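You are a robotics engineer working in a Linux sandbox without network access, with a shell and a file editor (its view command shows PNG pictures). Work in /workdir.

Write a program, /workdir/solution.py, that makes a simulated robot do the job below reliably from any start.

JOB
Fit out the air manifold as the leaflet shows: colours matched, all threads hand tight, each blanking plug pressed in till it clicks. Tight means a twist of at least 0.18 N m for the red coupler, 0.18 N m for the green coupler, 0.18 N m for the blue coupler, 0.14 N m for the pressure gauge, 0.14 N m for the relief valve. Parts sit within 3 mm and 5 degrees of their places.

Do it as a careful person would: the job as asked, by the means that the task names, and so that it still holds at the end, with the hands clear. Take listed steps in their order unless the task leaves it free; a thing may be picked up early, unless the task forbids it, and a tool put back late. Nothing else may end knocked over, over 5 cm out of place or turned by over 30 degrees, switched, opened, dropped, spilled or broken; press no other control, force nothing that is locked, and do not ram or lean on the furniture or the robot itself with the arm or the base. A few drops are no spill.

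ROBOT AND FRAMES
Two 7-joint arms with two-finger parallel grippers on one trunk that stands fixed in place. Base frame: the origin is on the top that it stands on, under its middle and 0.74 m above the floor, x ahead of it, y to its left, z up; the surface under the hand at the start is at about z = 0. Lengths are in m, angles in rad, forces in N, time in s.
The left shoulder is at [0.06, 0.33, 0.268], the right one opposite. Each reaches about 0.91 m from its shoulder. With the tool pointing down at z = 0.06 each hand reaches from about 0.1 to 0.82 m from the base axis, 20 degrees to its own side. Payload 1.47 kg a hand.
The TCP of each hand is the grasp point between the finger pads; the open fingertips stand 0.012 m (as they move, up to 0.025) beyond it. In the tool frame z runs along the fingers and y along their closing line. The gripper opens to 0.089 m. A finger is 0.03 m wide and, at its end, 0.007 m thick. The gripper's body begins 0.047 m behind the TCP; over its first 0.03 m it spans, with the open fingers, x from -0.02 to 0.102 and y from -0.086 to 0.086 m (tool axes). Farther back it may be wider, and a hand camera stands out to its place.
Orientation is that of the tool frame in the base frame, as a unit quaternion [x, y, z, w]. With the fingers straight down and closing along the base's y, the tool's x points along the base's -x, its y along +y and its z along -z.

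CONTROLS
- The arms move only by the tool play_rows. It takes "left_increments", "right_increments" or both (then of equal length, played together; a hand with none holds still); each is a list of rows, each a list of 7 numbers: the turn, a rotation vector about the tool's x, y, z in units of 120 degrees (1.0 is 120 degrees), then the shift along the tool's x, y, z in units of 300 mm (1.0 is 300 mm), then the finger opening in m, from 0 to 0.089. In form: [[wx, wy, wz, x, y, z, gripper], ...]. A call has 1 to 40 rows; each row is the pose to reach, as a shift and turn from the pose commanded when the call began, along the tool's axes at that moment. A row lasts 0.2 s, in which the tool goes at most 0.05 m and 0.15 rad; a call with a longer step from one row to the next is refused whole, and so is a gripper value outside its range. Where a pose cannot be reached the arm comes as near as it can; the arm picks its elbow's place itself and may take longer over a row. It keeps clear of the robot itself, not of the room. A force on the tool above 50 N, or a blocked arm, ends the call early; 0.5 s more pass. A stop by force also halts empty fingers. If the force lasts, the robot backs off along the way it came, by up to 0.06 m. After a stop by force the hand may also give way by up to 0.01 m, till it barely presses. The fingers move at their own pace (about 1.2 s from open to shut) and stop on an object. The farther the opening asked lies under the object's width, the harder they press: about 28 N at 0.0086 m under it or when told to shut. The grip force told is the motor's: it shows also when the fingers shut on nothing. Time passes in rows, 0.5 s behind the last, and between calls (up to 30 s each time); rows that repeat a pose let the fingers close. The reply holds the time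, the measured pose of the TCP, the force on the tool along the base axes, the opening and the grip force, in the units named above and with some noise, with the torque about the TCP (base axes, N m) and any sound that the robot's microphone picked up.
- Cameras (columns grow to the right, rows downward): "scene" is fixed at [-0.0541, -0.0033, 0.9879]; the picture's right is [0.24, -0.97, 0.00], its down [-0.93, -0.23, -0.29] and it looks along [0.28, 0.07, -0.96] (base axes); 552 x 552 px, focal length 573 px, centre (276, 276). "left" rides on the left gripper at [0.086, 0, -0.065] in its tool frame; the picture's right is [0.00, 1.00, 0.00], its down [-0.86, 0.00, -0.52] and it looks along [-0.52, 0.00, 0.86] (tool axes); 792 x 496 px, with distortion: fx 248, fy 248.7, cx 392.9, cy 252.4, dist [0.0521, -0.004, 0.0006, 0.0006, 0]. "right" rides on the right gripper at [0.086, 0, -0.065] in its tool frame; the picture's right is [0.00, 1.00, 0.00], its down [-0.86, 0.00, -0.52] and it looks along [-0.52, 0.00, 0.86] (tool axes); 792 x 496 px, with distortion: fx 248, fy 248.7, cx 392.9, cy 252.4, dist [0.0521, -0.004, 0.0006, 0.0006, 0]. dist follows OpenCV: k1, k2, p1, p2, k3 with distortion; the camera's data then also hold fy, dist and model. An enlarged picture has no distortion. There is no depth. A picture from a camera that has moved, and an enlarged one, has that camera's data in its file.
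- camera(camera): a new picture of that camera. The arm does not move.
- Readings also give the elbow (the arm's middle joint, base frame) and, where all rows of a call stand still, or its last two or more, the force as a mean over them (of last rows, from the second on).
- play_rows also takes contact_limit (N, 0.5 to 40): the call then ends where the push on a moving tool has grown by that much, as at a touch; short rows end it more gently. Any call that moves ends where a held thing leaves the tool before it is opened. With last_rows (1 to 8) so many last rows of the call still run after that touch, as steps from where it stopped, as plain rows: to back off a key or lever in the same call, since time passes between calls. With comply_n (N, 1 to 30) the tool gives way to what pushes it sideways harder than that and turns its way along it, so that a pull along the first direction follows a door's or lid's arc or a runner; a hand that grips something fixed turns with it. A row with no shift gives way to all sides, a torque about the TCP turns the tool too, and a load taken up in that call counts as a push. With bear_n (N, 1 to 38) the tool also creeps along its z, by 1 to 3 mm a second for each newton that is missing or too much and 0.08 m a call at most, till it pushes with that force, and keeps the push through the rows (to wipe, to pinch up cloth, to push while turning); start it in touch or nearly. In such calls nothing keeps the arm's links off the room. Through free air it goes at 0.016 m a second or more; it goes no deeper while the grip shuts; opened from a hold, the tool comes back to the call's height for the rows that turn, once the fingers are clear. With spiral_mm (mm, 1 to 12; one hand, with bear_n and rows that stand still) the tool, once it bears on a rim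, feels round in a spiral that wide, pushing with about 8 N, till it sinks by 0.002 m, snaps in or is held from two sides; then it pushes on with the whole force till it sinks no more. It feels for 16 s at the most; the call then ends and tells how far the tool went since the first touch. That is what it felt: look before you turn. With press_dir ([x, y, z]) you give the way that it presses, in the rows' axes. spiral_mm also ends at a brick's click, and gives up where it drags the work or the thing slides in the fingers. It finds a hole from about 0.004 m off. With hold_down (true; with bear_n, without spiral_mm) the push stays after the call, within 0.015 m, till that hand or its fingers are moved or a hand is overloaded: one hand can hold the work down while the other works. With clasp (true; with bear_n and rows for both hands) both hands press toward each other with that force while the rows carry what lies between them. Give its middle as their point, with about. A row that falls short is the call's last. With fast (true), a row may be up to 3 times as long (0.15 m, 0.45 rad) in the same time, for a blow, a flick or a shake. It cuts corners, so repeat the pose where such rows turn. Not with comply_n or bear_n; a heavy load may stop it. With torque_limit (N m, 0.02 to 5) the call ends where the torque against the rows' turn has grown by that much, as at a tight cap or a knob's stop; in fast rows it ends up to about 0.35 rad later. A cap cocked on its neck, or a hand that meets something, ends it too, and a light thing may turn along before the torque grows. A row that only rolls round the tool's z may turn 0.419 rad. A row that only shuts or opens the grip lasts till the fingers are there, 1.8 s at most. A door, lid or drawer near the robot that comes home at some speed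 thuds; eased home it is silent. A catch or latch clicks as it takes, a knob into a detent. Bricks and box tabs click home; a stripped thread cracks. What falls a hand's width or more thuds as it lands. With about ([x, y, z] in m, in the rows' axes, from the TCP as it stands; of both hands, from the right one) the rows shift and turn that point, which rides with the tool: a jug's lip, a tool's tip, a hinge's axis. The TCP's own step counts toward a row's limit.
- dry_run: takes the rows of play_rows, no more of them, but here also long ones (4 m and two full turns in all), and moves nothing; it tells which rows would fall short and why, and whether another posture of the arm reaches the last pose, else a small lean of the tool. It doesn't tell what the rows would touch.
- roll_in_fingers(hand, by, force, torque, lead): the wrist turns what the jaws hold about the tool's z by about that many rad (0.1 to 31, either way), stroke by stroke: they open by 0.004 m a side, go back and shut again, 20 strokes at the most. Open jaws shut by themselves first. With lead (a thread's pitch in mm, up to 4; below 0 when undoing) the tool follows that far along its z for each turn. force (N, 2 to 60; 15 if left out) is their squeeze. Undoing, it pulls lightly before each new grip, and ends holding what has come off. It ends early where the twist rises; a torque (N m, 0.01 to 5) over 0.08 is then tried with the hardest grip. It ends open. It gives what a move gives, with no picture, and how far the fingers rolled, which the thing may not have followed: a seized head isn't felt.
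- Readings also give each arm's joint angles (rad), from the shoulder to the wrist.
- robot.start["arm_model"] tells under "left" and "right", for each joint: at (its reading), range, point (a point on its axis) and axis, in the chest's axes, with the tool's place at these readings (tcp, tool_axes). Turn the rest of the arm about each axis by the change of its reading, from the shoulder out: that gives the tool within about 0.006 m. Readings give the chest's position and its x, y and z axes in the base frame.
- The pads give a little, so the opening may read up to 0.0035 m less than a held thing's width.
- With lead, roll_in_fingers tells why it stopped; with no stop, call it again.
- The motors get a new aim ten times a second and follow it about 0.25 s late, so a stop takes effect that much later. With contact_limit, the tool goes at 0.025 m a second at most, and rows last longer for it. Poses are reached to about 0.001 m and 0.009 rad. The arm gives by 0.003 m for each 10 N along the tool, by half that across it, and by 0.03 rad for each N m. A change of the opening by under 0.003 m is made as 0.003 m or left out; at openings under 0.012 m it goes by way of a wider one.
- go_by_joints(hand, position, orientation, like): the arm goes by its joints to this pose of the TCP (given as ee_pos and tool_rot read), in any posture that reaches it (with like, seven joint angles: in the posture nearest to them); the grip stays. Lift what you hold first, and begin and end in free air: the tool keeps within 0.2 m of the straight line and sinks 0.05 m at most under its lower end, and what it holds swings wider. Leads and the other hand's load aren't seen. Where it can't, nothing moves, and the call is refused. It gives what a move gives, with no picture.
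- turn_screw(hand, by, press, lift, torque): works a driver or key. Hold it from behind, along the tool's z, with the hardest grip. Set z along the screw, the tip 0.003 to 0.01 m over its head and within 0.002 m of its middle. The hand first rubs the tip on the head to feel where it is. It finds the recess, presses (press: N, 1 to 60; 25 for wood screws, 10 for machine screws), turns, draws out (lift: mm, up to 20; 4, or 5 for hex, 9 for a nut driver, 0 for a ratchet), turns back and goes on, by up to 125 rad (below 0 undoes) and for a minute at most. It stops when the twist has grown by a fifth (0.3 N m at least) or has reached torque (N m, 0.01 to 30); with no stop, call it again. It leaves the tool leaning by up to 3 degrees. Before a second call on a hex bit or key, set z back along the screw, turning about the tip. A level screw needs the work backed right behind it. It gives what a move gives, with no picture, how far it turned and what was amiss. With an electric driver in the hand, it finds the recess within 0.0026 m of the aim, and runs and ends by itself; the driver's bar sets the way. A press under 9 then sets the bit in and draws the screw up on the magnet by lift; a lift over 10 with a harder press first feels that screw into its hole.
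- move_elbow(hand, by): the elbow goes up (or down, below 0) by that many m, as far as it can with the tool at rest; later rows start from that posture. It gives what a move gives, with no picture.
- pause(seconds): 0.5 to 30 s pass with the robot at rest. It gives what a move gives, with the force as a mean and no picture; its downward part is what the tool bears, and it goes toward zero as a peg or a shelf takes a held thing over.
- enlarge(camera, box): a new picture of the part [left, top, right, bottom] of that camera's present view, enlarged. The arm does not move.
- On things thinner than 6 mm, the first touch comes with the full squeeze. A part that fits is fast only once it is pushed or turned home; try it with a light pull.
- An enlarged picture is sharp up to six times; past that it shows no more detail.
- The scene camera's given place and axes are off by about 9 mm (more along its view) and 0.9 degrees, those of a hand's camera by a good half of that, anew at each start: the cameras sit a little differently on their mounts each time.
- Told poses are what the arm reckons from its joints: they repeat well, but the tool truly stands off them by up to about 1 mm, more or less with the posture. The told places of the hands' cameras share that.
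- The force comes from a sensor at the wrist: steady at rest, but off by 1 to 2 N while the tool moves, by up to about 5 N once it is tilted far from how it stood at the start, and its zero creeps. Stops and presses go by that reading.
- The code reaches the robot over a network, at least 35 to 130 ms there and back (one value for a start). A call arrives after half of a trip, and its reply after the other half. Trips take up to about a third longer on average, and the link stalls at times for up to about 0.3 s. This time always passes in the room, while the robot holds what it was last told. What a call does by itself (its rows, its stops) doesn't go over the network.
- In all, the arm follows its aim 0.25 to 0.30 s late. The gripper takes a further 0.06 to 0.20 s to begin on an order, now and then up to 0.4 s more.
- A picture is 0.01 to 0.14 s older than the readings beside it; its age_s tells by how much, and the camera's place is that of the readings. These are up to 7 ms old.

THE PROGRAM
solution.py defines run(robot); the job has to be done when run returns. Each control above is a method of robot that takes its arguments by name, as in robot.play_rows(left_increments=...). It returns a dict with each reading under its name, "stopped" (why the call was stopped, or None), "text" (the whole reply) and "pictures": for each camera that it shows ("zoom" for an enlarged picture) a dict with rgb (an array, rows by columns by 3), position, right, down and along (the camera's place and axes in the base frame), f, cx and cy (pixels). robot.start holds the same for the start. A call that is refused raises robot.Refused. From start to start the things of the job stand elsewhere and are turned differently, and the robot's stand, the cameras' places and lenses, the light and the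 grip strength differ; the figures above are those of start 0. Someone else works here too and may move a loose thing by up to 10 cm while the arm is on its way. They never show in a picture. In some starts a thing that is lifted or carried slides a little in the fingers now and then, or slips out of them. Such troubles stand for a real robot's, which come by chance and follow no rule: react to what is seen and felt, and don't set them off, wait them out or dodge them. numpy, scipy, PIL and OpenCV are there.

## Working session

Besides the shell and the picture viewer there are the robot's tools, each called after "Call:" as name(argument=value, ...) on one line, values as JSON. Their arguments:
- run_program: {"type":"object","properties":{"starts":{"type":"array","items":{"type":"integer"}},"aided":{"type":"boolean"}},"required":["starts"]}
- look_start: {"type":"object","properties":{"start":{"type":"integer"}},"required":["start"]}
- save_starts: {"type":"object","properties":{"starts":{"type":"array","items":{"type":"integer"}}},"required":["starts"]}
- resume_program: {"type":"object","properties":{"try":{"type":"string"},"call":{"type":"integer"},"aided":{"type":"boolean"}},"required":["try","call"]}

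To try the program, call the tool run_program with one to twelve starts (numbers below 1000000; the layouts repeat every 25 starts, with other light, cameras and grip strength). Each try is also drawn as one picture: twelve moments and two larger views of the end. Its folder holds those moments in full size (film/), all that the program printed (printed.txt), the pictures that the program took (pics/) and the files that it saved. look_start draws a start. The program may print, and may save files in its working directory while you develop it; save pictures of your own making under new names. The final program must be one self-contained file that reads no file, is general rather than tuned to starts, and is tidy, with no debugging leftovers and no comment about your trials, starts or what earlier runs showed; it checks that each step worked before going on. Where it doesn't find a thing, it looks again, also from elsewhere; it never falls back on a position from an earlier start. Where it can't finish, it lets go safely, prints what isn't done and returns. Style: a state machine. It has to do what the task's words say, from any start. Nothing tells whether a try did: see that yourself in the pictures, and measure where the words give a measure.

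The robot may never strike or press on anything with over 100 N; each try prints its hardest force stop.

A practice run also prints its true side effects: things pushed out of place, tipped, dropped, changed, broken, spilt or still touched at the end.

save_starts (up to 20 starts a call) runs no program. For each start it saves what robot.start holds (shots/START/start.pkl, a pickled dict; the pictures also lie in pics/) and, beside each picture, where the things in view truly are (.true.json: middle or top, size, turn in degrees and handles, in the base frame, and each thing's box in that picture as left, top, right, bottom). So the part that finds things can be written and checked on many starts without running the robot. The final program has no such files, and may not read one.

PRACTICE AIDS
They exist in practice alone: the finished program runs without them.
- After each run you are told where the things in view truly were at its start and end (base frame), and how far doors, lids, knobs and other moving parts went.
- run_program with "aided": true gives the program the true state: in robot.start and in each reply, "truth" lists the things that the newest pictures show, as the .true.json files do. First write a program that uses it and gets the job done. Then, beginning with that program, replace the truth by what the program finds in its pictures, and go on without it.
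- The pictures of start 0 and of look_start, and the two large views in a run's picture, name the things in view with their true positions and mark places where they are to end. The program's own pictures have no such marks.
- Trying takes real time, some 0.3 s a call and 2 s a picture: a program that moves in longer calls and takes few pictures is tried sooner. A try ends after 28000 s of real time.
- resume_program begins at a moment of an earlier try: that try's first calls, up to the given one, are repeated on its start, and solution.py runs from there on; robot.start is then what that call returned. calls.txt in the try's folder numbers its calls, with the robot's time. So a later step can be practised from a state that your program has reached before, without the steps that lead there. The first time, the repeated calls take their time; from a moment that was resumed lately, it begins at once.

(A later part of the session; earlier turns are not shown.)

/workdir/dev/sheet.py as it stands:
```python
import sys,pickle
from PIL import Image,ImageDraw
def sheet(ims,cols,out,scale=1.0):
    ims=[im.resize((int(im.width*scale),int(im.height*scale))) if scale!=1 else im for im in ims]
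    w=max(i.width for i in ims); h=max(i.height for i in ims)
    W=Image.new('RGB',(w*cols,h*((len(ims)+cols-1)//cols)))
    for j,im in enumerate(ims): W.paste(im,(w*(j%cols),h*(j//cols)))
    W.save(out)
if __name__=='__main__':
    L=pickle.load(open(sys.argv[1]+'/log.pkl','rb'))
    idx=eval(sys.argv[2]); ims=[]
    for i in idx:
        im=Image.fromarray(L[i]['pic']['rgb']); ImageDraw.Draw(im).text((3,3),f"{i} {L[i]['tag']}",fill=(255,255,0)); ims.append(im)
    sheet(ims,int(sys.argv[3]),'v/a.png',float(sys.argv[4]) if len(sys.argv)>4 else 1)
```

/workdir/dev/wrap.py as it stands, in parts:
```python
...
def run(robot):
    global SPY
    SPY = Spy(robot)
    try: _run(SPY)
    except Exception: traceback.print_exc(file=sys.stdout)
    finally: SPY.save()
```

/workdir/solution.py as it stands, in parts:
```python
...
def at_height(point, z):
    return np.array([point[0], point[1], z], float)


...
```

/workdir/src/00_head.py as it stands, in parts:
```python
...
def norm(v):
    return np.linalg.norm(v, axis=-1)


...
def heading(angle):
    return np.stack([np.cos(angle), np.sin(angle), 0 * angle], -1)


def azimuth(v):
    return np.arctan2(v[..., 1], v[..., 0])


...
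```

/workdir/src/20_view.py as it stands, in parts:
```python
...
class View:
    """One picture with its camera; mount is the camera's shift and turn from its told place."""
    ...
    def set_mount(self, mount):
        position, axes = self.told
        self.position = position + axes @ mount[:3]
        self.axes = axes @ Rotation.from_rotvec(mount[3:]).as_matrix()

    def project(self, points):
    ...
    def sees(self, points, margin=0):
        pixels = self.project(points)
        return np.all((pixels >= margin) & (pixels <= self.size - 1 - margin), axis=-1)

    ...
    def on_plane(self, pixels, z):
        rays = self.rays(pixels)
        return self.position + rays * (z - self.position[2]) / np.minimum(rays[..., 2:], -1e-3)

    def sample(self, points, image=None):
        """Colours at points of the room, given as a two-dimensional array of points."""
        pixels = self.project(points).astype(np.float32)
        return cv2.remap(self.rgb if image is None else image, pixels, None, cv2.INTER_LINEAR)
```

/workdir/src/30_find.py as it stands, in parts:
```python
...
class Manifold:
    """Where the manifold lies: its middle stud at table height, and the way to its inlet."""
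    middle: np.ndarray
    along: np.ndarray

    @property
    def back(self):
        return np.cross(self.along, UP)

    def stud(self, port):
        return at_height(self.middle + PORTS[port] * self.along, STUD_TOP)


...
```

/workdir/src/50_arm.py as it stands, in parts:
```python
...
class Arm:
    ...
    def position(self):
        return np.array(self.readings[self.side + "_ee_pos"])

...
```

```bash
cd /workdir && cat > dev/lg.py <<'E'
import pickle,sys,glob,numpy as np,json,os
from PIL import Image,ImageDraw
from sheet import sheet
def src():
    import types
    m=types.ModuleType('sol'); sys.modules['sol']=m
    code=''.join(open(f).read() for f in sorted(glob.glob('/workdir/src/*.py')))
    exec(compile(code,'sol','exec'),m.__dict__); return m
def load(run):
    if not run.startswith('/'): run='/workdir/runs/'+run
    log=pickle.load(open(run+'/log.pkl','rb'))
    files=[f for f in sorted(glob.glob(run+'/pics/*.png'),key=lambda f:int(os.path.basename(f).split('_')[0])) if not os.path.basename(f).startswith('000')]
    ps=[p for e in log for p in e.get('reply',{}).get('pictures',{}).values()]
    files=files[len(files)-len(ps):]
    assert len(ps)==len(files),(len(ps),len(files))
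    for p,f in zip(ps,files): p['file']=f
    return log
def pic(e):
    c,p=next(iter(e['reply']['pictures'].items())); p=dict(p); p['rgb']=np.array(Image.open(p['file']).convert('RGB')); return p
def haspic(e): return bool(e.get('reply',{}).get('pictures'))
def show(es,cols,scale=1,out='/workdir/v/a.png',crop=None):
    ims=[]
    for e in es:
        im=Image.fromarray(pic(e)['rgb'])
        if crop: im=im.crop(crop)
        if scale!=1: im=im.resize((int(im.width*scale),int(im.height*scale)),Image.LANCZOS)
        ImageDraw.Draw(im).text((3,3),f"{e['n']} {e['tag']}",fill=(255,255,0)); ims.append(im)
    sheet(ims,cols,out)
E
cd dev && python3 -c "
from lg import *
log=load('013_start0')
show([e for e in log if e['tag'].startswith('part ') and haspic(e)],4,0.8,crop=(146,0,646,498))
show([e for e in log if e['tag']=='cal red' and haspic(e)],3,1,'/workdir/v/b.png',crop=(146,0,646,498))
"
```

```text
(no output)
```

View /workdir/v/a.png

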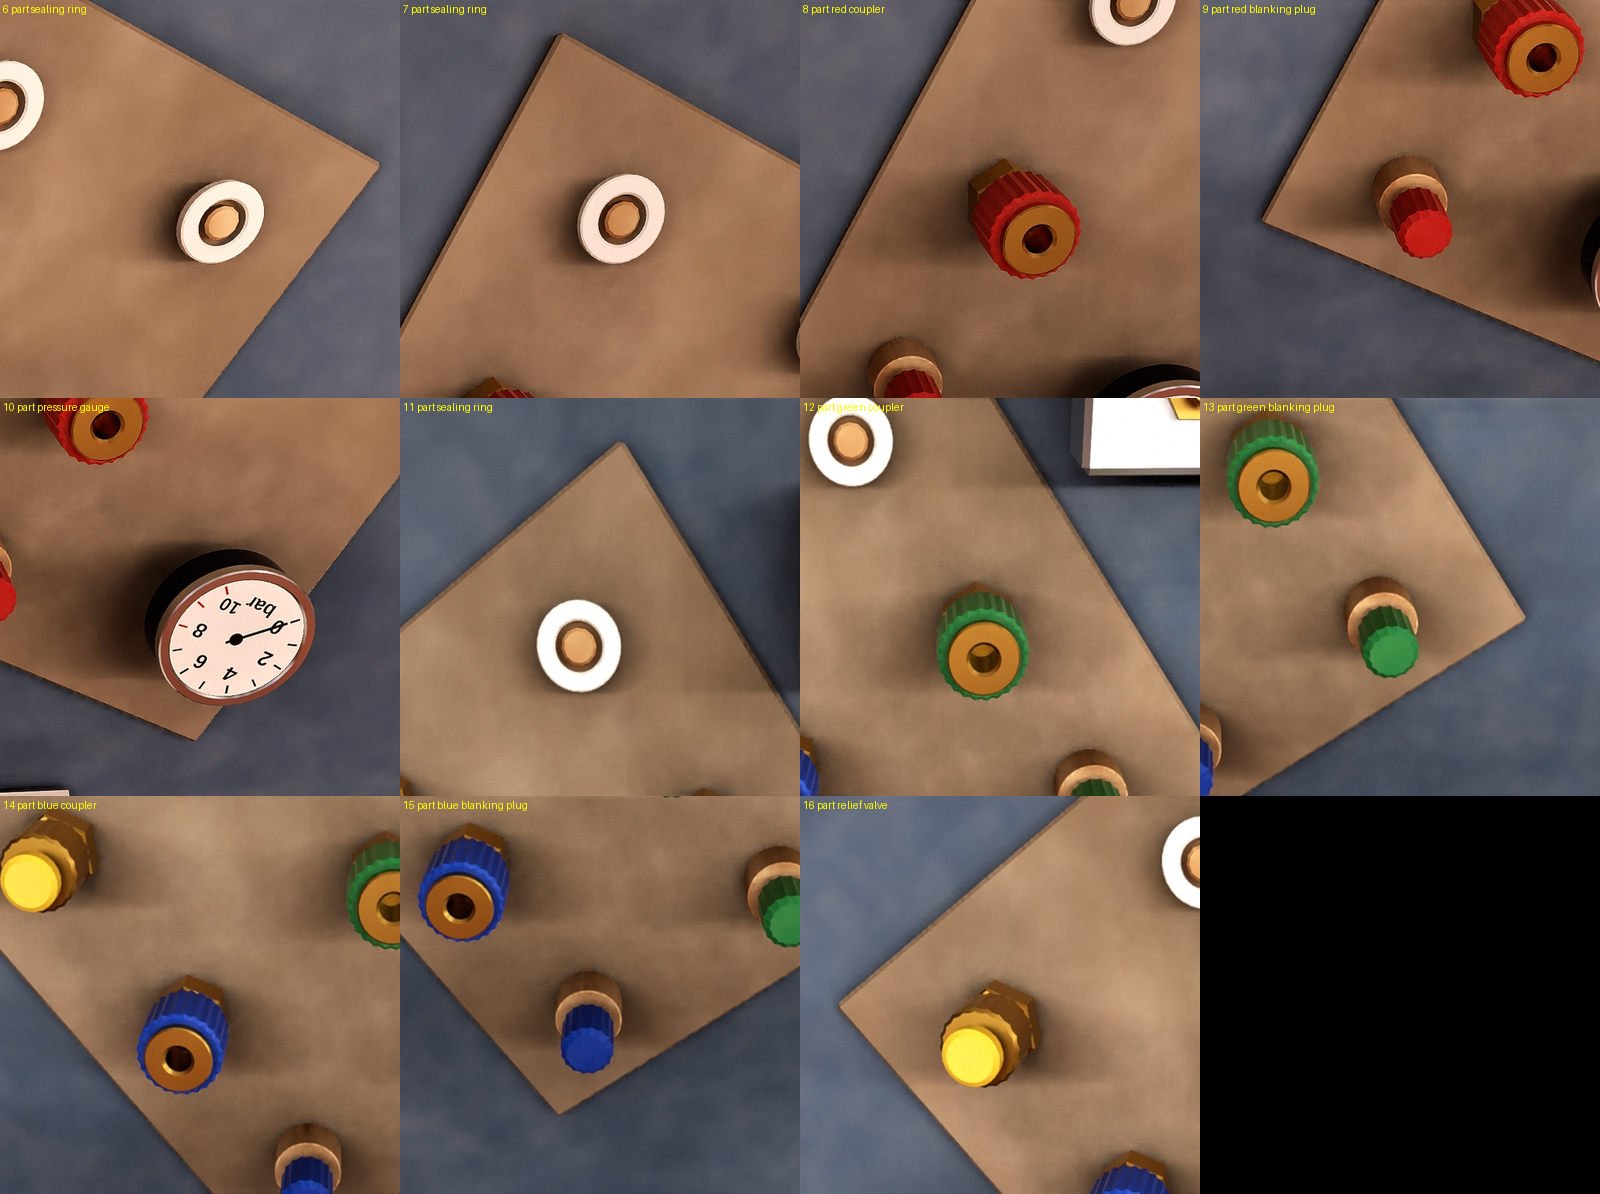

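View /workdir/v/b.png

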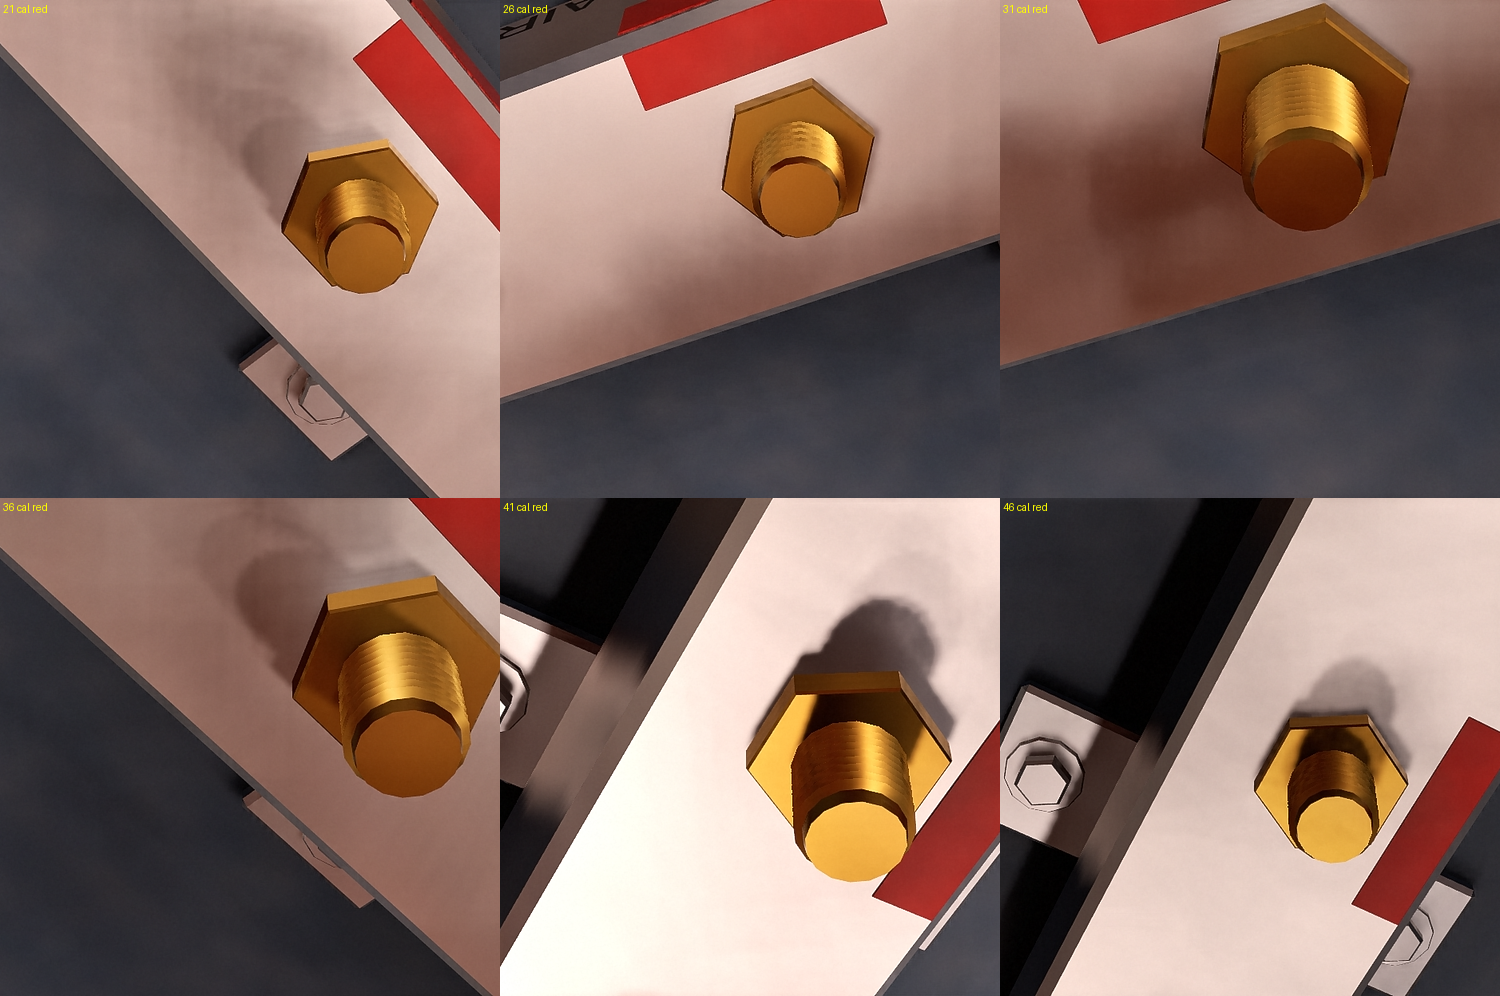

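```bash
cd /workdir && cat > src/25_rims.py <<'E'


def level_grid(middle, reach, step):
    """Points of a level square round the middle; columns run along x, rows along y."""
    offsets = np.arange(-int(reach / step), int(reach / step) + 1) * step
    x, y = np.meshgrid(offsets, offsets)
    return middle + np.stack([x, y, 0 * x], -1)


def edge_field(patch):
    """Each pixel's edge as a complex number: twice its direction, and its strength from 0 to 1."""
    patch = cv2.GaussianBlur(np.sqrt(patch.astype(np.float32)), (0, 0), 1.2)
    across, down = (cv2.Sobel(patch, cv2.CV_32F, *order, scale=1 / 8) for order in ((1, 0), (0, 1)))
    edges = ((across + 1j * down) ** 2).sum(-1)
    return edges / (np.abs(edges) + 0.12 ** 2)


def rim_scores(view, rims, near, reach, step):
    """How well level circles (radius, depth under the top, share seen) fit round each point."""
    seen = []
    for radius, depth, share in rims:
        scale = (view.position[2] - near[2]) / (view.position[2] - near[2] + depth)
        facing = azimuth(view.position - near)
        angles = facing + share * np.linspace(-np.pi, np.pi, int(720 * share), endpoint=False)
        places = (view.position - near) * (1 - scale) + radius * scale * heading(angles)
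        seen.append((places[:, :2] / step, angles))
    places, angles = (np.concatenate(parts) for parts in zip(*seen))
    half = int(np.abs(places).max()) + 2
    kernel = np.zeros((2 * half + 1,) * 2, complex)
    np.add.at(kernel, tuple(np.round(places + half).astype(int).T[::-1]), np.exp(2j * angles) / len(angles))
    grid = level_grid(near, reach + half * step, step)
    edges = edge_field(view.sample(grid)) * view.sees(grid, margin=4)
    scores = sum(cv2.filter2D(np.float32(part(edges)), -1, np.float32(part(kernel))) for part in (np.real, np.imag))
    return scores[half:-half, half:-half], grid[half:-half, half:-half]


def fit_rim(view, middle, radius, band):
    """Fits a level circle to the edge within band of the given one: middle, radius, share that fits."""
    angles = np.linspace(0, 2 * np.pi, 96, endpoint=False)
    spokes = heading(angles)
    for width in (band, 0.6 * band):
        offsets = np.linspace(-2 * width, 2 * width, 81)
        colours = np.sqrt(view.sample(middle + spokes[:, None] * (radius + offsets)[:, None]).astype(float))
        slope = norm(gaussian_filter1d(gaussian_filter1d(colours, 0.7, 0, mode="wrap"), 3, 1, order=1))
        slope *= np.exp(-0.5 * (offsets / width) ** 2)
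        found, weights = offsets[slope.argmax(1)], np.minimum(1, slope.max(1) / np.median(slope.max(1) + 1e-9))
        design = np.c_[spokes[:, :2], np.ones(len(spokes))]
        misfit = np.zeros(len(found))
        for _ in range(8):
            trust = weights / np.hypot(1, misfit / (0.2 * band))
            change = np.linalg.lstsq(design * trust[:, None], found * trust, rcond=None)[0]
            misfit = found - design @ change
        middle, radius = middle + np.r_[change[:2], 0], radius + change[2]
    return middle, radius, np.mean(np.abs(misfit) < 0.3 * band)
E
cd dev && cat > t2.py <<'E'
from lg import *
import time,cv2
S=src(); np.set_printoptions(precision=4,suppress=True,linewidth=200)
for run in sys.argv[1:]:
  log=load(run); txt=open('/workdir/runs/'+run+'/printed.txt').read()
  m=eval(txt.split('manifold ')[1].split('\n')[0],dict(Manifold=S.Manifold,array=np.array))
  ims=[]
  for side in S.SIDES:
    obs=[]
    for e in log:
        if e['tag'].startswith('cal ') and haspic(e) and e['kw']['camera']==side:
            v=S.View(pic(e)); port=e['tag'][4:]; t=time.time()
            best=None
            for r in (0.0049,0.0052,0.0055):
                sc,g=S.rim_scores(v,[(r,0,1),(r+0.001,0.001,0.4)],m.stud(port),0.016,0.00015)
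                k=np.unravel_index(sc.argmax(),sc.shape)
                if best is None or sc[k]>best[0]: best=(sc[k],g[k],r)
            c,r,q=S.fit_rim(v,best[1],best[2],0.0005)
            #print(e['n'],port,round(best[0],2),best[2],c,round(r*1e3,2),round(q,2),round(time.time()-t,2))
            obs.append((v,port,v.project(c),v.project(c+r*S.heading(np.linspace(0,2*np.pi,16,endpoint=False))),best[0],q))
            im=v.rgb.copy()
            for p in v.project(c+r*S.heading(np.linspace(0,6.28,40))): cv2.circle(im,tuple(int(x) for x in p),1,(0,255,0),-1)
            u=v.project(c).astype(int); ims.append(Image.fromarray(im).crop((u[0]-100,u[1]-100,u[0]+100,u[1]+100)))
    if not obs: continue
    ports=sorted({o[1] for o in obs})
    def res(x):
        out=[]
        for v,port,u,rim,_,_ in obs:
            v.set_mount(x[:6]); P=np.r_[x[8+2*ports.index(port):][:2],x[6]]
            pts=v.on_plane(rim,x[6]); c=pts.mean(0)
            out+=[*(c-P)[:2]*1e3,(S.norm(pts-c).mean()-x[7])*1e3]
        return np.r_[np.array(out)/0.05,x[:3]/0.005,x[3:6]/0.01,(x[6]-0.056)/0.01]
    x0=np.r_[np.zeros(6),0.056,0.0052,np.concatenate([m.stud(p)[:2] for p in ports])]
    f=S.least_squares(res,x0,loss='soft_l1',x_scale=1e-3)
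    r=res(f.x)[:-7].reshape(-1,3)*0.05
    cov=np.linalg.inv(f.jac.T@f.jac)
    print(run,side,'mount',f.x[:3]*1e3,f.x[3:6]*1e3,'z',f.x[6].round(5),'r',f.x[7].round(5),'rms',r.std(0),'max',abs(r).max(0)); print('   sd',np.sqrt(np.diag(cov))[:8]*1e3)
    P=f.x[8:].reshape(-1,2); print('   ',dict(zip(ports,P)), 'minscore',min(o[4] for o in obs),min(o[5] for o in obs))
  sheet(ims,9,'/workdir/v/%s.png'%run)
E
python3 t2.py 013_start0 013_start3 013_start4
```

```text
013_start0 left mount [ -4.7772  -2.6175 -10.7627] [-12.7626  -0.1728  -4.231 ] z 0.06136 r 0.00547 rms [0.7779 0.5049 0.0719] max [1.9416 1.5778 0.1598]
   sd [1.0257 3.6174 5.9256 1.3739 5.6709 8.9859 6.9601 0.0208]
    {'gauge': array([0.195, 0.155]), 'green': array([0.1952, 0.0178]), 'red': array([0.1955, 0.0822])} minscore 0.67800844 0.6875
013_start0 right mount [ 1.5125 -8.346   4.6899] [ 15.6049  19.0361 -25.1386] z 0.0496 r 0.00515 rms [1.0086 2.0042 0.1528] max [2.8871 4.1883 0.3663]
   sd [ 2.6097  3.7015  6.0288  1.3247 14.7219 22.2344  7.2006  0.0283]
    {'blue': array([ 0.1989, -0.0409]), 'green': array([0.1965, 0.0175]), 'valve': array([ 0.199 , -0.1033])} minscore 0.3933493 0.6041666666666666
013_start3 left mount [ -3.7395   2.2376 -12.7277] [ 0.9573 -2.5182 -9.6487] z 0.06437 r 0.00523 rms [0.6628 0.5994 0.0672] max [1.8672 1.6359 0.1398]
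   sd [ 1.2008  3.2583  5.1842  0.9752  6.813  10.7745  6.2357  0.0214]
    {'gauge': array([0.1931, 0.1526]), 'green': array([0.1952, 0.0202]), 'red': array([0.1948, 0.082 ])} minscore 0.28165197 0.65625
013_start3 right mount [3.8899 5.2031 2.1773] [  8.126  -17.9314  -3.9489] z 0.0595 r 0.00515 rms [0.8088 0.6497 0.106 ] max [1.5953 1.2875 0.1813]
   sd [ 1.018   2.8413  4.6273  1.5778  6.3931 10.692   5.2781  0.0328]
    {'blue': array([ 0.1961, -0.0438]), 'valve': array([ 0.194 , -0.1048])} minscore 0.6551013 0.8645833333333334
013_start4 left mount [33.1756  3.3716  7.6258] [  -5.0804 -183.5956  293.8848] z 0.05382 r 0.00532 rms [1.699  7.3294 0.2039] max [ 6.9835 26.7243  0.6795]
   sd [0.367  3.1421 5.862  2.2106 2.6281 4.6403 6.4873 0.0328]
    {'gauge': array([0.2131, 0.1514]), 'green': array([0.1691, 0.0229]), 'red': array([0.1902, 0.0819])} minscore 0.34242865 0.65625
013_start4 right mount [-4.8021 11.9084 -3.5258] [ 16.4039 -19.462   -1.3125] z 0.0696 r 0.00517 rms [0.6749 0.5976 0.0926] max [1.1955 1.1809 0.1542]
   sd [0.9881 3.6191 5.8604 2.7557 6.2834 9.8948 6.7471 0.0328]
    {'blue': array([ 0.1969, -0.0423]), 'valve': array([ 0.1949, -0.1039])} minscore 0.55922353 0.8125
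```

View /workdir/v/013_start0.png

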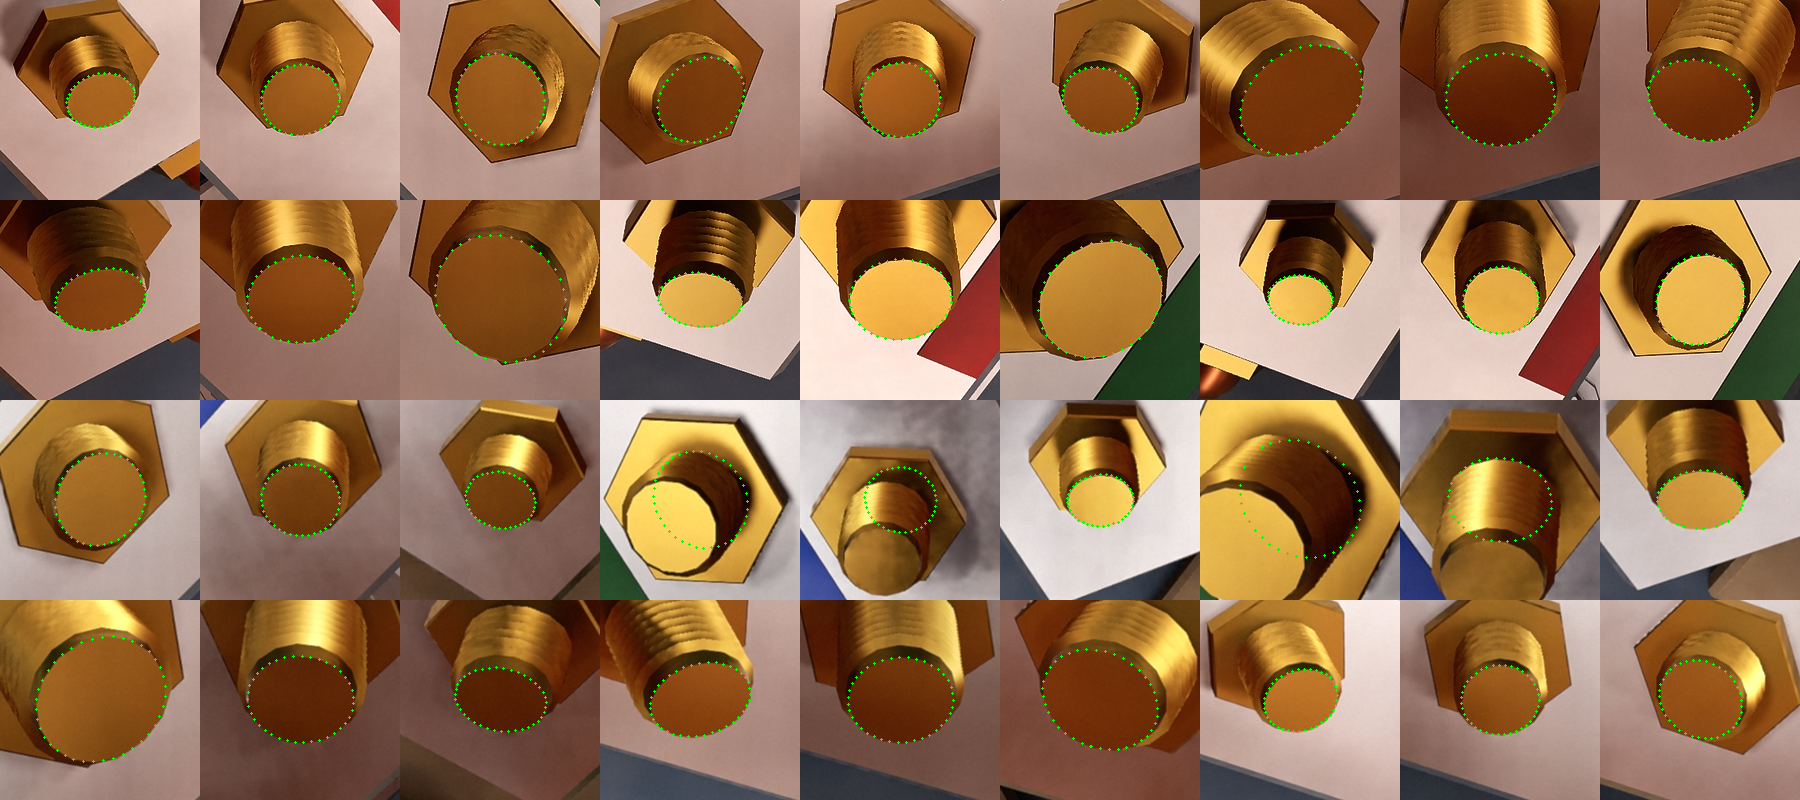

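```bash
cd /workdir/dev && cat > t2.py <<'E'
from lg import *
import time,cv2
S=src(); np.set_printoptions(precision=4,suppress=True,linewidth=200)
for run in sys.argv[1:]:
  log=load(run); txt=open('/workdir/runs/'+run+'/printed.txt').read()
  m=eval(txt.split('manifold ')[1].split('\n')[0],dict(Manifold=S.Manifold,array=np.array))
  ims=[]
  for side in S.SIDES:
    obs=[]
    for e in log:
        if e['tag'].startswith('cal ') and haspic(e) and e['kw']['camera']==side:
            v=S.View(pic(e)); port=e['tag'][4:]; t=time.time()
            best=None
            for r in (0.0049,0.0052,0.0055):
                sc,g=S.rim_scores(v,[(r,0,1),(r+0.001,0.001,0.4)],m.stud(port),0.028,0.00015)
                k=np.unravel_index(sc.argmax(),sc.shape)
                if best is None or sc[k]>best[0]: best=(sc[k],g[k],r)
            c,r,q=S.fit_rim(v,best[1],best[2],0.0005)
            #print(e['n'],port,round(best[0],2),best[2],c,round(r*1e3,2),round(q,2),round(time.time()-t,2))
            if best[0]>0.5: obs.append((v,port,v.project(c),v.project(c+r*S.heading(np.linspace(0,2*np.pi,16,endpoint=False))),best[0],q))
            im=v.rgb.copy()
            for p in v.project(c+r*S.heading(np.linspace(0,6.28,40))): cv2.circle(im,tuple(int(x) for x in p),1,(0,255,0),-1)
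            u=v.project(c).astype(int); ims.append(Image.fromarray(im).crop((u[0]-100,u[1]-100,u[0]+100,u[1]+100)))
    if not obs: continue
    ports=sorted({o[1] for o in obs})
    def res(x):
        out=[]
        for v,port,u,rim,_,_ in obs:
            v.set_mount(x[:6]); P=x[7+3*ports.index(port):][:3]
            pts=v.on_plane(rim,P[2]); c=pts.mean(0)
            out+=[*(c-P)[:2]*1e3,(S.norm(pts-c).mean()-x[6])*1e3]
        return np.r_[np.array(out)/0.05,x[:3]/0.005,x[3:6]/0.01,(x[9]-0.056)/0.01]
    x0=np.r_[np.zeros(6),0.0052,np.concatenate([m.stud(p) for p in ports])]
    f=S.least_squares(res,x0,loss='soft_l1',x_scale=1e-3)
    r=res(f.x)[:-7].reshape(-1,3)*0.05
    cov=np.linalg.inv(f.jac.T@f.jac)
    print(run,side,len(obs),'mount',f.x[:3]*1e3,f.x[3:6]*1e3,'r',f.x[6].round(5),'rms',r.std(0),'max',abs(r).max(0)); print('   sd',np.sqrt(np.diag(cov))[:10]*1e3)
    P=f.x[7:].reshape(-1,3); print('   ',dict(zip(ports,P)), 'minscore',min(o[4] for o in obs),min(o[5] for o in obs))
    if run==sys.argv[1]: print([o[1] for o in obs]); print(r.T.round(2))
  sheet(ims,9,'/workdir/v/%s.png'%run)
E
python3 t2.py 013_start0 013_start3 013_start4
```

```text
013_start0 left 18 mount [-4.3054 -3.5188  0.796 ] [ 3.7691 -1.5784 -5.8165] r 0.00531 rms [0.0722 0.1132 0.0372] max [0.1959 0.2736 0.1188]
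   sd [1.0186 2.3421 3.8875 0.857  5.8855 9.558  0.0169 0.8821 0.1803 4.539 ]
    {'gauge': array([0.196 , 0.1554, 0.05  ]), 'green': array([0.1953, 0.0196, 0.0544]), 'red': array([0.1956, 0.0819, 0.0542])} minscore 0.67800844 0.6875
['gauge', 'red', 'green', 'gauge', 'red', 'green', 'gauge', 'red', 'green', 'gauge', 'red', 'green', 'gauge', 'red', 'green', 'gauge', 'red', 'green']
[[ 0.2   0.08  0.05 -0.02 -0.01 -0.1  -0.    0.02 -0.04 -0.01 -0.05 -0.02  0.04  0.02  0.13 -0.09 -0.08  0.01]
 [ 0.01  0.02  0.02 -0.05 -0.06 -0.09  0.27  0.17 -0.07  0.21  0.02  0.15 -0.03 -0.01  0.09 -0.16 -0.09 -0.03]
 [-0.01  0.01 -0.01  0.08  0.05 -0.02 -0.01 -0.02 -0.   -0.02 -0.01  0.12 -0.02 -0.01 -0.01  0.01  0.   -0.01]]
013_start0 right 18 mount [  4.8403  -1.3425 -17.4976] [ 1.3192 -1.3482  7.6964] r 0.00527 rms [0.1405 0.0962 0.0299] max [0.2687 0.2137 0.0676]
   sd [ 1.1934  3.3065  5.5706  1.0717  6.415  10.5873  0.0185  0.0806  0.1331  6.5375]
    {'blue': array([ 0.1961, -0.0421,  0.0731]), 'green': array([0.1963, 0.0198, 0.0729]), 'valve': array([ 0.196 , -0.1049,  0.0694])} minscore 0.70286846 0.8229166666666666
['green', 'blue', 'valve', 'green', 'blue', 'valve', 'green', 'blue', 'valve', 'green', 'blue', 'valve', 'green', 'blue', 'valve', 'green', 'blue', 'valve']
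[[ 0.18  0.23  0.23 -0.01  0.01 -0.04  0.04  0.01  0.07 -0.17 -0.12 -0.02  0.04  0.03  0.01 -0.27 -0.24 -0.18]
 [ 0.03 -0.06 -0.1   0.01  0.03 -0.01  0.    0.04  0.17 -0.06 -0.11 -0.17  0.21  0.13  0.06 -0.11 -0.02  0.02]
 [ 0.02  0.04 -0.01  0.05  0.02  0.04  0.02  0.    0.    0.01 -0.03 -0.07 -0.03 -0.03 -0.03 -0.02  0.02 -0.01]]
013_start3 left 18 mount [ -2.3372   2.1113 -12.8806] [  1.9822 -10.5687  -4.5118] r 0.00526 rms [0.0735 0.0788 0.0216] max [0.2009 0.2384 0.0571]
   sd [1.0159 1.9319 3.2732 0.818  5.7216 9.2253 0.0147 0.6825 0.0956 3.8293]
    {'gauge': array([0.1948, 0.1548, 0.0602]), 'green': array([0.1946, 0.0199, 0.0641]), 'red': array([0.1947, 0.0818, 0.0642])} minscore 0.6097791 0.84375
013_start3 right 12 mount [ 1.4581  2.4213 -0.3294] [-1.7157 -5.4648 -4.5494] r 0.00527 rms [0.0874 0.093  0.0374] max [0.2433 0.2459 0.0719]
   sd [0.9507 2.3897 3.9396 1.211  5.8246 9.8195 0.0217 0.7301 0.1646 4.5086]
    {'blue': array([ 0.1949, -0.0424,  0.0597]), 'valve': array([ 0.1943, -0.1051,  0.0556])} minscore 0.6551013 0.8645833333333334
013_start4 left 18 mount [  4.318    8.5735 -10.7823] [-2.1385 -4.9576  3.8646] r 0.00528 rms [0.0946 0.0792 0.037 ] max [0.2464 0.1647 0.0607]
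   sd [0.9244 2.8689 4.7969 0.7917 5.6408 9.2039 0.0181 0.6368 0.1172 5.6035]
    {'gauge': array([0.195 , 0.1552, 0.0696]), 'green': array([0.1948, 0.0203, 0.0737]), 'red': array([0.1949, 0.0823, 0.0738])} minscore 0.5718591 0.71875
013_start4 right 12 mount [-7.91    5.4026  0.8319] [ 4.2963 -3.0726 -0.8054] r 0.00528 rms [0.0537 0.0586 0.0249] max [0.1449 0.1795 0.0476]
   sd [0.7818 2.0138 3.2716 0.9525 5.0008 8.5695 0.0196 0.5948 0.1389 3.7981]
    {'blue': array([ 0.1959, -0.0413,  0.0631]), 'valve': array([ 0.1954, -0.1044,  0.0593])} minscore 0.55922353 0.8125
```

```bash
cd /workdir/dev && python3 -c "
from lg import *
log=load('013_start0')
for t in log[2]['reply']['truth']: print(t)
"; cat ../start0/pics/*.true.json 2>/dev/null | head -20
```

```text
{'name': 'sealing ring', 'centre': [0.263, 0.385, 0.015], 'size': [0.024, 0.024, 0.004], 'yaw': -114.0, 'tilt': 0, 'foot_top_z': [0.013, 0.017]}
{'name': 'sealing ring', 'centre': [0.231, 0.312, 0.015], 'size': [0.024, 0.024, 0.004], 'yaw': -114.0, 'tilt': 0, 'foot_top_z': [0.013, 0.017]}
{'name': 'sealing ring', 'centre': [0.212, -0.199, 0.015], 'size': [0.024, 0.024, 0.004], 'yaw': -55.0, 'tilt': 0, 'foot_top_z': [0.013, 0.017]}
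{'name': 'red coupler', 'centre': [0.291, 0.285, 0.028], 'size': [0.027, 0.027, 0.046], 'yaw': -114.0, 'tilt': 0, 'foot_top_z': [0.005, 0.051]}
{'name': 'red blanking plug', 'centre': [0.352, 0.259, 0.027], 'size': [0.018, 0.018, 0.039], 'yaw': -114.0, 'tilt': 0, 'foot_top_z': [0.007, 0.046]}
{'name': 'green coupler', 'centre': [0.266, -0.162, 0.028], 'size': [0.027, 0.027, 0.046], 'yaw': -55.0, 'tilt': 0, 'foot_top_z': [0.005, 0.051]}
{'name': 'green blanking plug', 'centre': [0.321, -0.124, 0.027], 'size': [0.018, 0.018, 0.039], 'yaw': -55.0, 'tilt': 0, 'foot_top_z': [0.007, 0.046]}
{'name': 'blue coupler', 'centre': [0.312, -0.227, 0.028], 'size': [0.027, 0.027, 0.046], 'yaw': -55.0, 'tilt': 0, 'foot_top_z': [0.005, 0.051]}
{'name': 'blue blanking plug', 'centre': [0.366, -0.19, 0.027], 'size': [0.018, 0.018, 0.039], 'yaw': -55.0, 'tilt': 0, 'foot_top_z': [0.007, 0.046]}
{'name': 'pressure gauge', 'centre': [0.366, 0.342, 0.024], 'size': [0.05, 0.05, 0.038], 'yaw': -114.0, 'tilt': 0, 'foot_top_z': [0.005, 0.043]}
{'name': 'relief valve', 'centre': [0.258, -0.265, 0.029], 'size': [0.024, 0.024, 0.048], 'yaw': -55.0, 'tilt': 0, 'foot_top_z': [0.005, 0.053]}
{'name': 'parts board', 'centre': [0.289, -0.195, 0.011], 'size': [0.16, 0.2, 0.022], 'yaw': -55.0, 'tilt': 0, 'foot_top_z': [0.0, 0.022]}
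{'name': 'parts board', 'centre': [0.307, 0.322, 0.011], 'size': [0.16, 0.2, 0.022], 'yaw': -114.0, 'tilt': 0, 'foot_top_z': [0.0, 0.022]}
{'name': 'leaflet', 'centre': [0.562, 0.105, 0.133], 'size': [0.42, 0.193, 0.265], 'yaw': -86.0, 'tilt': 0, 'foot_top_z': [0.0, 0.265]}
```

```bash
cd /workdir/dev && cat > t3.py <<'E'
from lg import *
import time,cv2
S=src(); np.set_printoptions(precision=4,suppress=True,linewidth=200)
log=load('013_start0'); truth=log[2]['reply']['truth']
mount={'left':np.array([-4.3,-3.5,-2,3.77,-1.58,-5.8])*1e-3,'right':np.array([4.8,-1.3,-4,1.3,-1.3,7.7])*1e-3}
ims=[]
for e in log:
    if e['tag'].startswith('part ') and haspic(e):
        v=S.View(pic(e),mount[e['kw']['camera']]); name=e['tag'][5:]
        t=min([t for t in truth if t['name']==name],key=lambda t:np.linalg.norm(v.project(t['centre'])-v.centre*0-v.size/2))
        near=S.at_height(t['centre'],t['foot_top_z'][1]); out=[]
        for r in np.arange(0.003,0.027,0.0002):
            sc,g=S.rim_scores(v,[(r,0,1)],near,0.02,0.0002); k=np.unravel_index(sc.argmax(),sc.shape); out.append((sc[k],r,g[k]))
        pk=[out[i] for i in range(1,len(out)-1) if out[i][0]>max(out[i-1][0],out[i+1][0],0.55)]
        print(name,near,[(round(float(s),2),round(r*1e3,1),((c-near)[:2]*1e3).round(1).tolist()) for s,r,c in pk])
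        c=max(out,key=lambda o:o[0])[2]
        ims.append(Image.fromarray(v.sample(S.level_grid(c,0.028,0.00014))))
sheet(ims,4,'/workdir/v/a.png')
E
python3 t3.py; ls -l --time-style=full-iso ../runs/013_start*/log.pkl ../runs/013_start0/solution.py ../solution.py
```

```text
sealing ring [0.263 0.385 0.017] [(0.93, np.float64(4.2), [0.0, -1.0]), (0.96, np.float64(4.8), [-0.4, -1.4]), (0.92, np.float64(5.8), [0.0, -2.8]), (0.99, np.float64(6.8), [-0.2, -1.6]), (0.59, np.float64(8.4), [2.4, -4.0]), (0.62, np.float64(9.2), [-2.6, -5.4]), (0.65, np.float64(10.2), [-1.6, -4.8]), (0.99, np.float64(11.8), [-0.2, -1.4])]
sealing ring [0.231 0.312 0.017] [(0.95, np.float64(4.2), [-0.4, -0.6]), (0.97, np.float64(4.8), [-0.6, -1.0]), (0.91, np.float64(5.8), [-1.8, -1.0]), (0.99, np.float64(6.8), [-0.4, -1.2]), (0.61, np.float64(8.8), [0.8, -5.0]), (0.65, np.float64(9.8), [-1.2, -4.4]), (0.58, np.float64(10.8), [1.0, -5.0]), (0.99, np.float64(11.8), [-0.4, -1.0])]
red coupler [0.291 0.285 0.051] [(0.96, np.float64(4.2), [-1.4, -0.8]), (0.83, np.float64(5.2), [-0.6, -0.4]), (0.98, np.float64(10.2), [-1.0, -0.6]), (0.95, np.float64(10.8), [-1.4, -1.2]), (0.78, np.float64(12.8), [-2.0, -2.0])]
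red blanking plug [0.352 0.259 0.046] [(0.58, np.float64(5.0), [-14.2, -8.0]), (0.65, np.float64(6.6), [-1.4, -0.8]), (0.63, np.float64(7.2), [-0.8, -0.8]), (0.84, np.float64(8.6), [-2.4, -1.4]), (0.63, np.float64(11.0), [-12.4, -6.2])]
pressure gauge [0.366 0.342 0.043] [(0.98, np.float64(21.4), [-1.2, -0.8]), (0.97, np.float64(22.2), [-0.6, -0.2]), (0.81, np.float64(23.4), [-1.2, 1.4]), (0.95, np.float64(24.8), [-0.8, -0.4]), (0.94, np.float64(25.4), [-1.0, -0.8])]
sealing ring [ 0.212 -0.199  0.017] [(0.97, np.float64(4.6), [9.2, -0.4]), (0.91, np.float64(5.8), [9.0, 0.6]), (1.0, np.float64(6.8), [9.4, -0.6]), (0.58, np.float64(8.8), [12.6, -2.8]), (0.61, np.float64(9.4), [7.8, 2.2]), (0.6, np.float64(10.2), [12.2, -3.4]), (0.99, np.float64(12.2), [9.4, -0.6])]
green coupler [ 0.266 -0.162  0.051] [(0.95, np.float64(4.4), [9.0, 0.2]), (0.9, np.float64(5.2), [9.8, 0.0]), (0.58, np.float64(7.4), [6.6, 2.4]), (0.56, np.float64(8.8), [7.4, 4.6]), (0.99, np.float64(10.4), [9.6, 0.4]), (0.81, np.float64(13.0), [8.6, 0.0]), (0.65, np.float64(14.4), [5.2, 0.2]), (0.62, np.float64(15.0), [5.6, -2.2]), (0.58, np.float64(16.0), [4.4, -3.0])]
green blanking plug [ 0.321 -0.124  0.046] [(0.55, np.float64(3.2), [-2.4, -6.4]), (0.76, np.float64(6.8), [9.4, 0.0]), (0.87, np.float64(8.6), [8.4, -0.4]), (0.68, np.float64(11.0), [-0.4, -3.4])]
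blue coupler [ 0.312 -0.227  0.051] [(0.74, np.float64(3.4), [9.8, 0.6]), (0.98, np.float64(4.0), [9.2, -0.6]), (0.88, np.float64(5.2), [10.0, -1.0]), (0.61, np.float64(7.6), [6.0, 1.6]), (0.6, np.float64(8.8), [6.8, 0.8]), (0.99, np.float64(10.4), [9.4, -0.8]), (0.83, np.float64(13.2), [7.8, -0.4]), (0.56, np.float64(16.4), [2.6, -0.8]), (0.56, np.float64(16.8), [2.6, -1.6])]
blue blanking plug [ 0.366 -0.19   0.046] [(0.59, np.float64(4.8), [-4.0, 0.2]), (0.67, np.float64(6.8), [10.6, -0.2]), (0.86, np.float64(8.6), [9.2, 0.0]), (0.66, np.float64(11.0), [-2.2, 0.8])]
relief valve [ 0.258 -0.265  0.053] [(0.82, np.float64(6.6), [9.4, -1.0]), (0.98, np.float64(8.0), [9.0, -0.4]), (0.8, np.float64(9.6), [6.8, 0.8]), (0.88, np.float64(11.0), [6.4, 2.4])]
-rw-r--r-- 1 agent agent 239528 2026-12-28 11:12:26.514845568 +0000 ../runs/013_start0/log.pkl
-rw-r--r-- 1 agent agent  29435 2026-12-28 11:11:24.875304345 +0000 ../runs/013_start0/solution.py
-rw-r--r-- 1 agent agent 227968 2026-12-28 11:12:25.107204742 +0000 ../runs/013_start3/log.pkl
-rw-r--r-- 1 agent agent 223762 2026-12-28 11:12:23.679595804 +0000 ../runs/013_start4/log.pkl
-rw-r--r-- 1 agent agent  29435 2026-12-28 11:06:56.219610509 +0000 ../solution.py
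```

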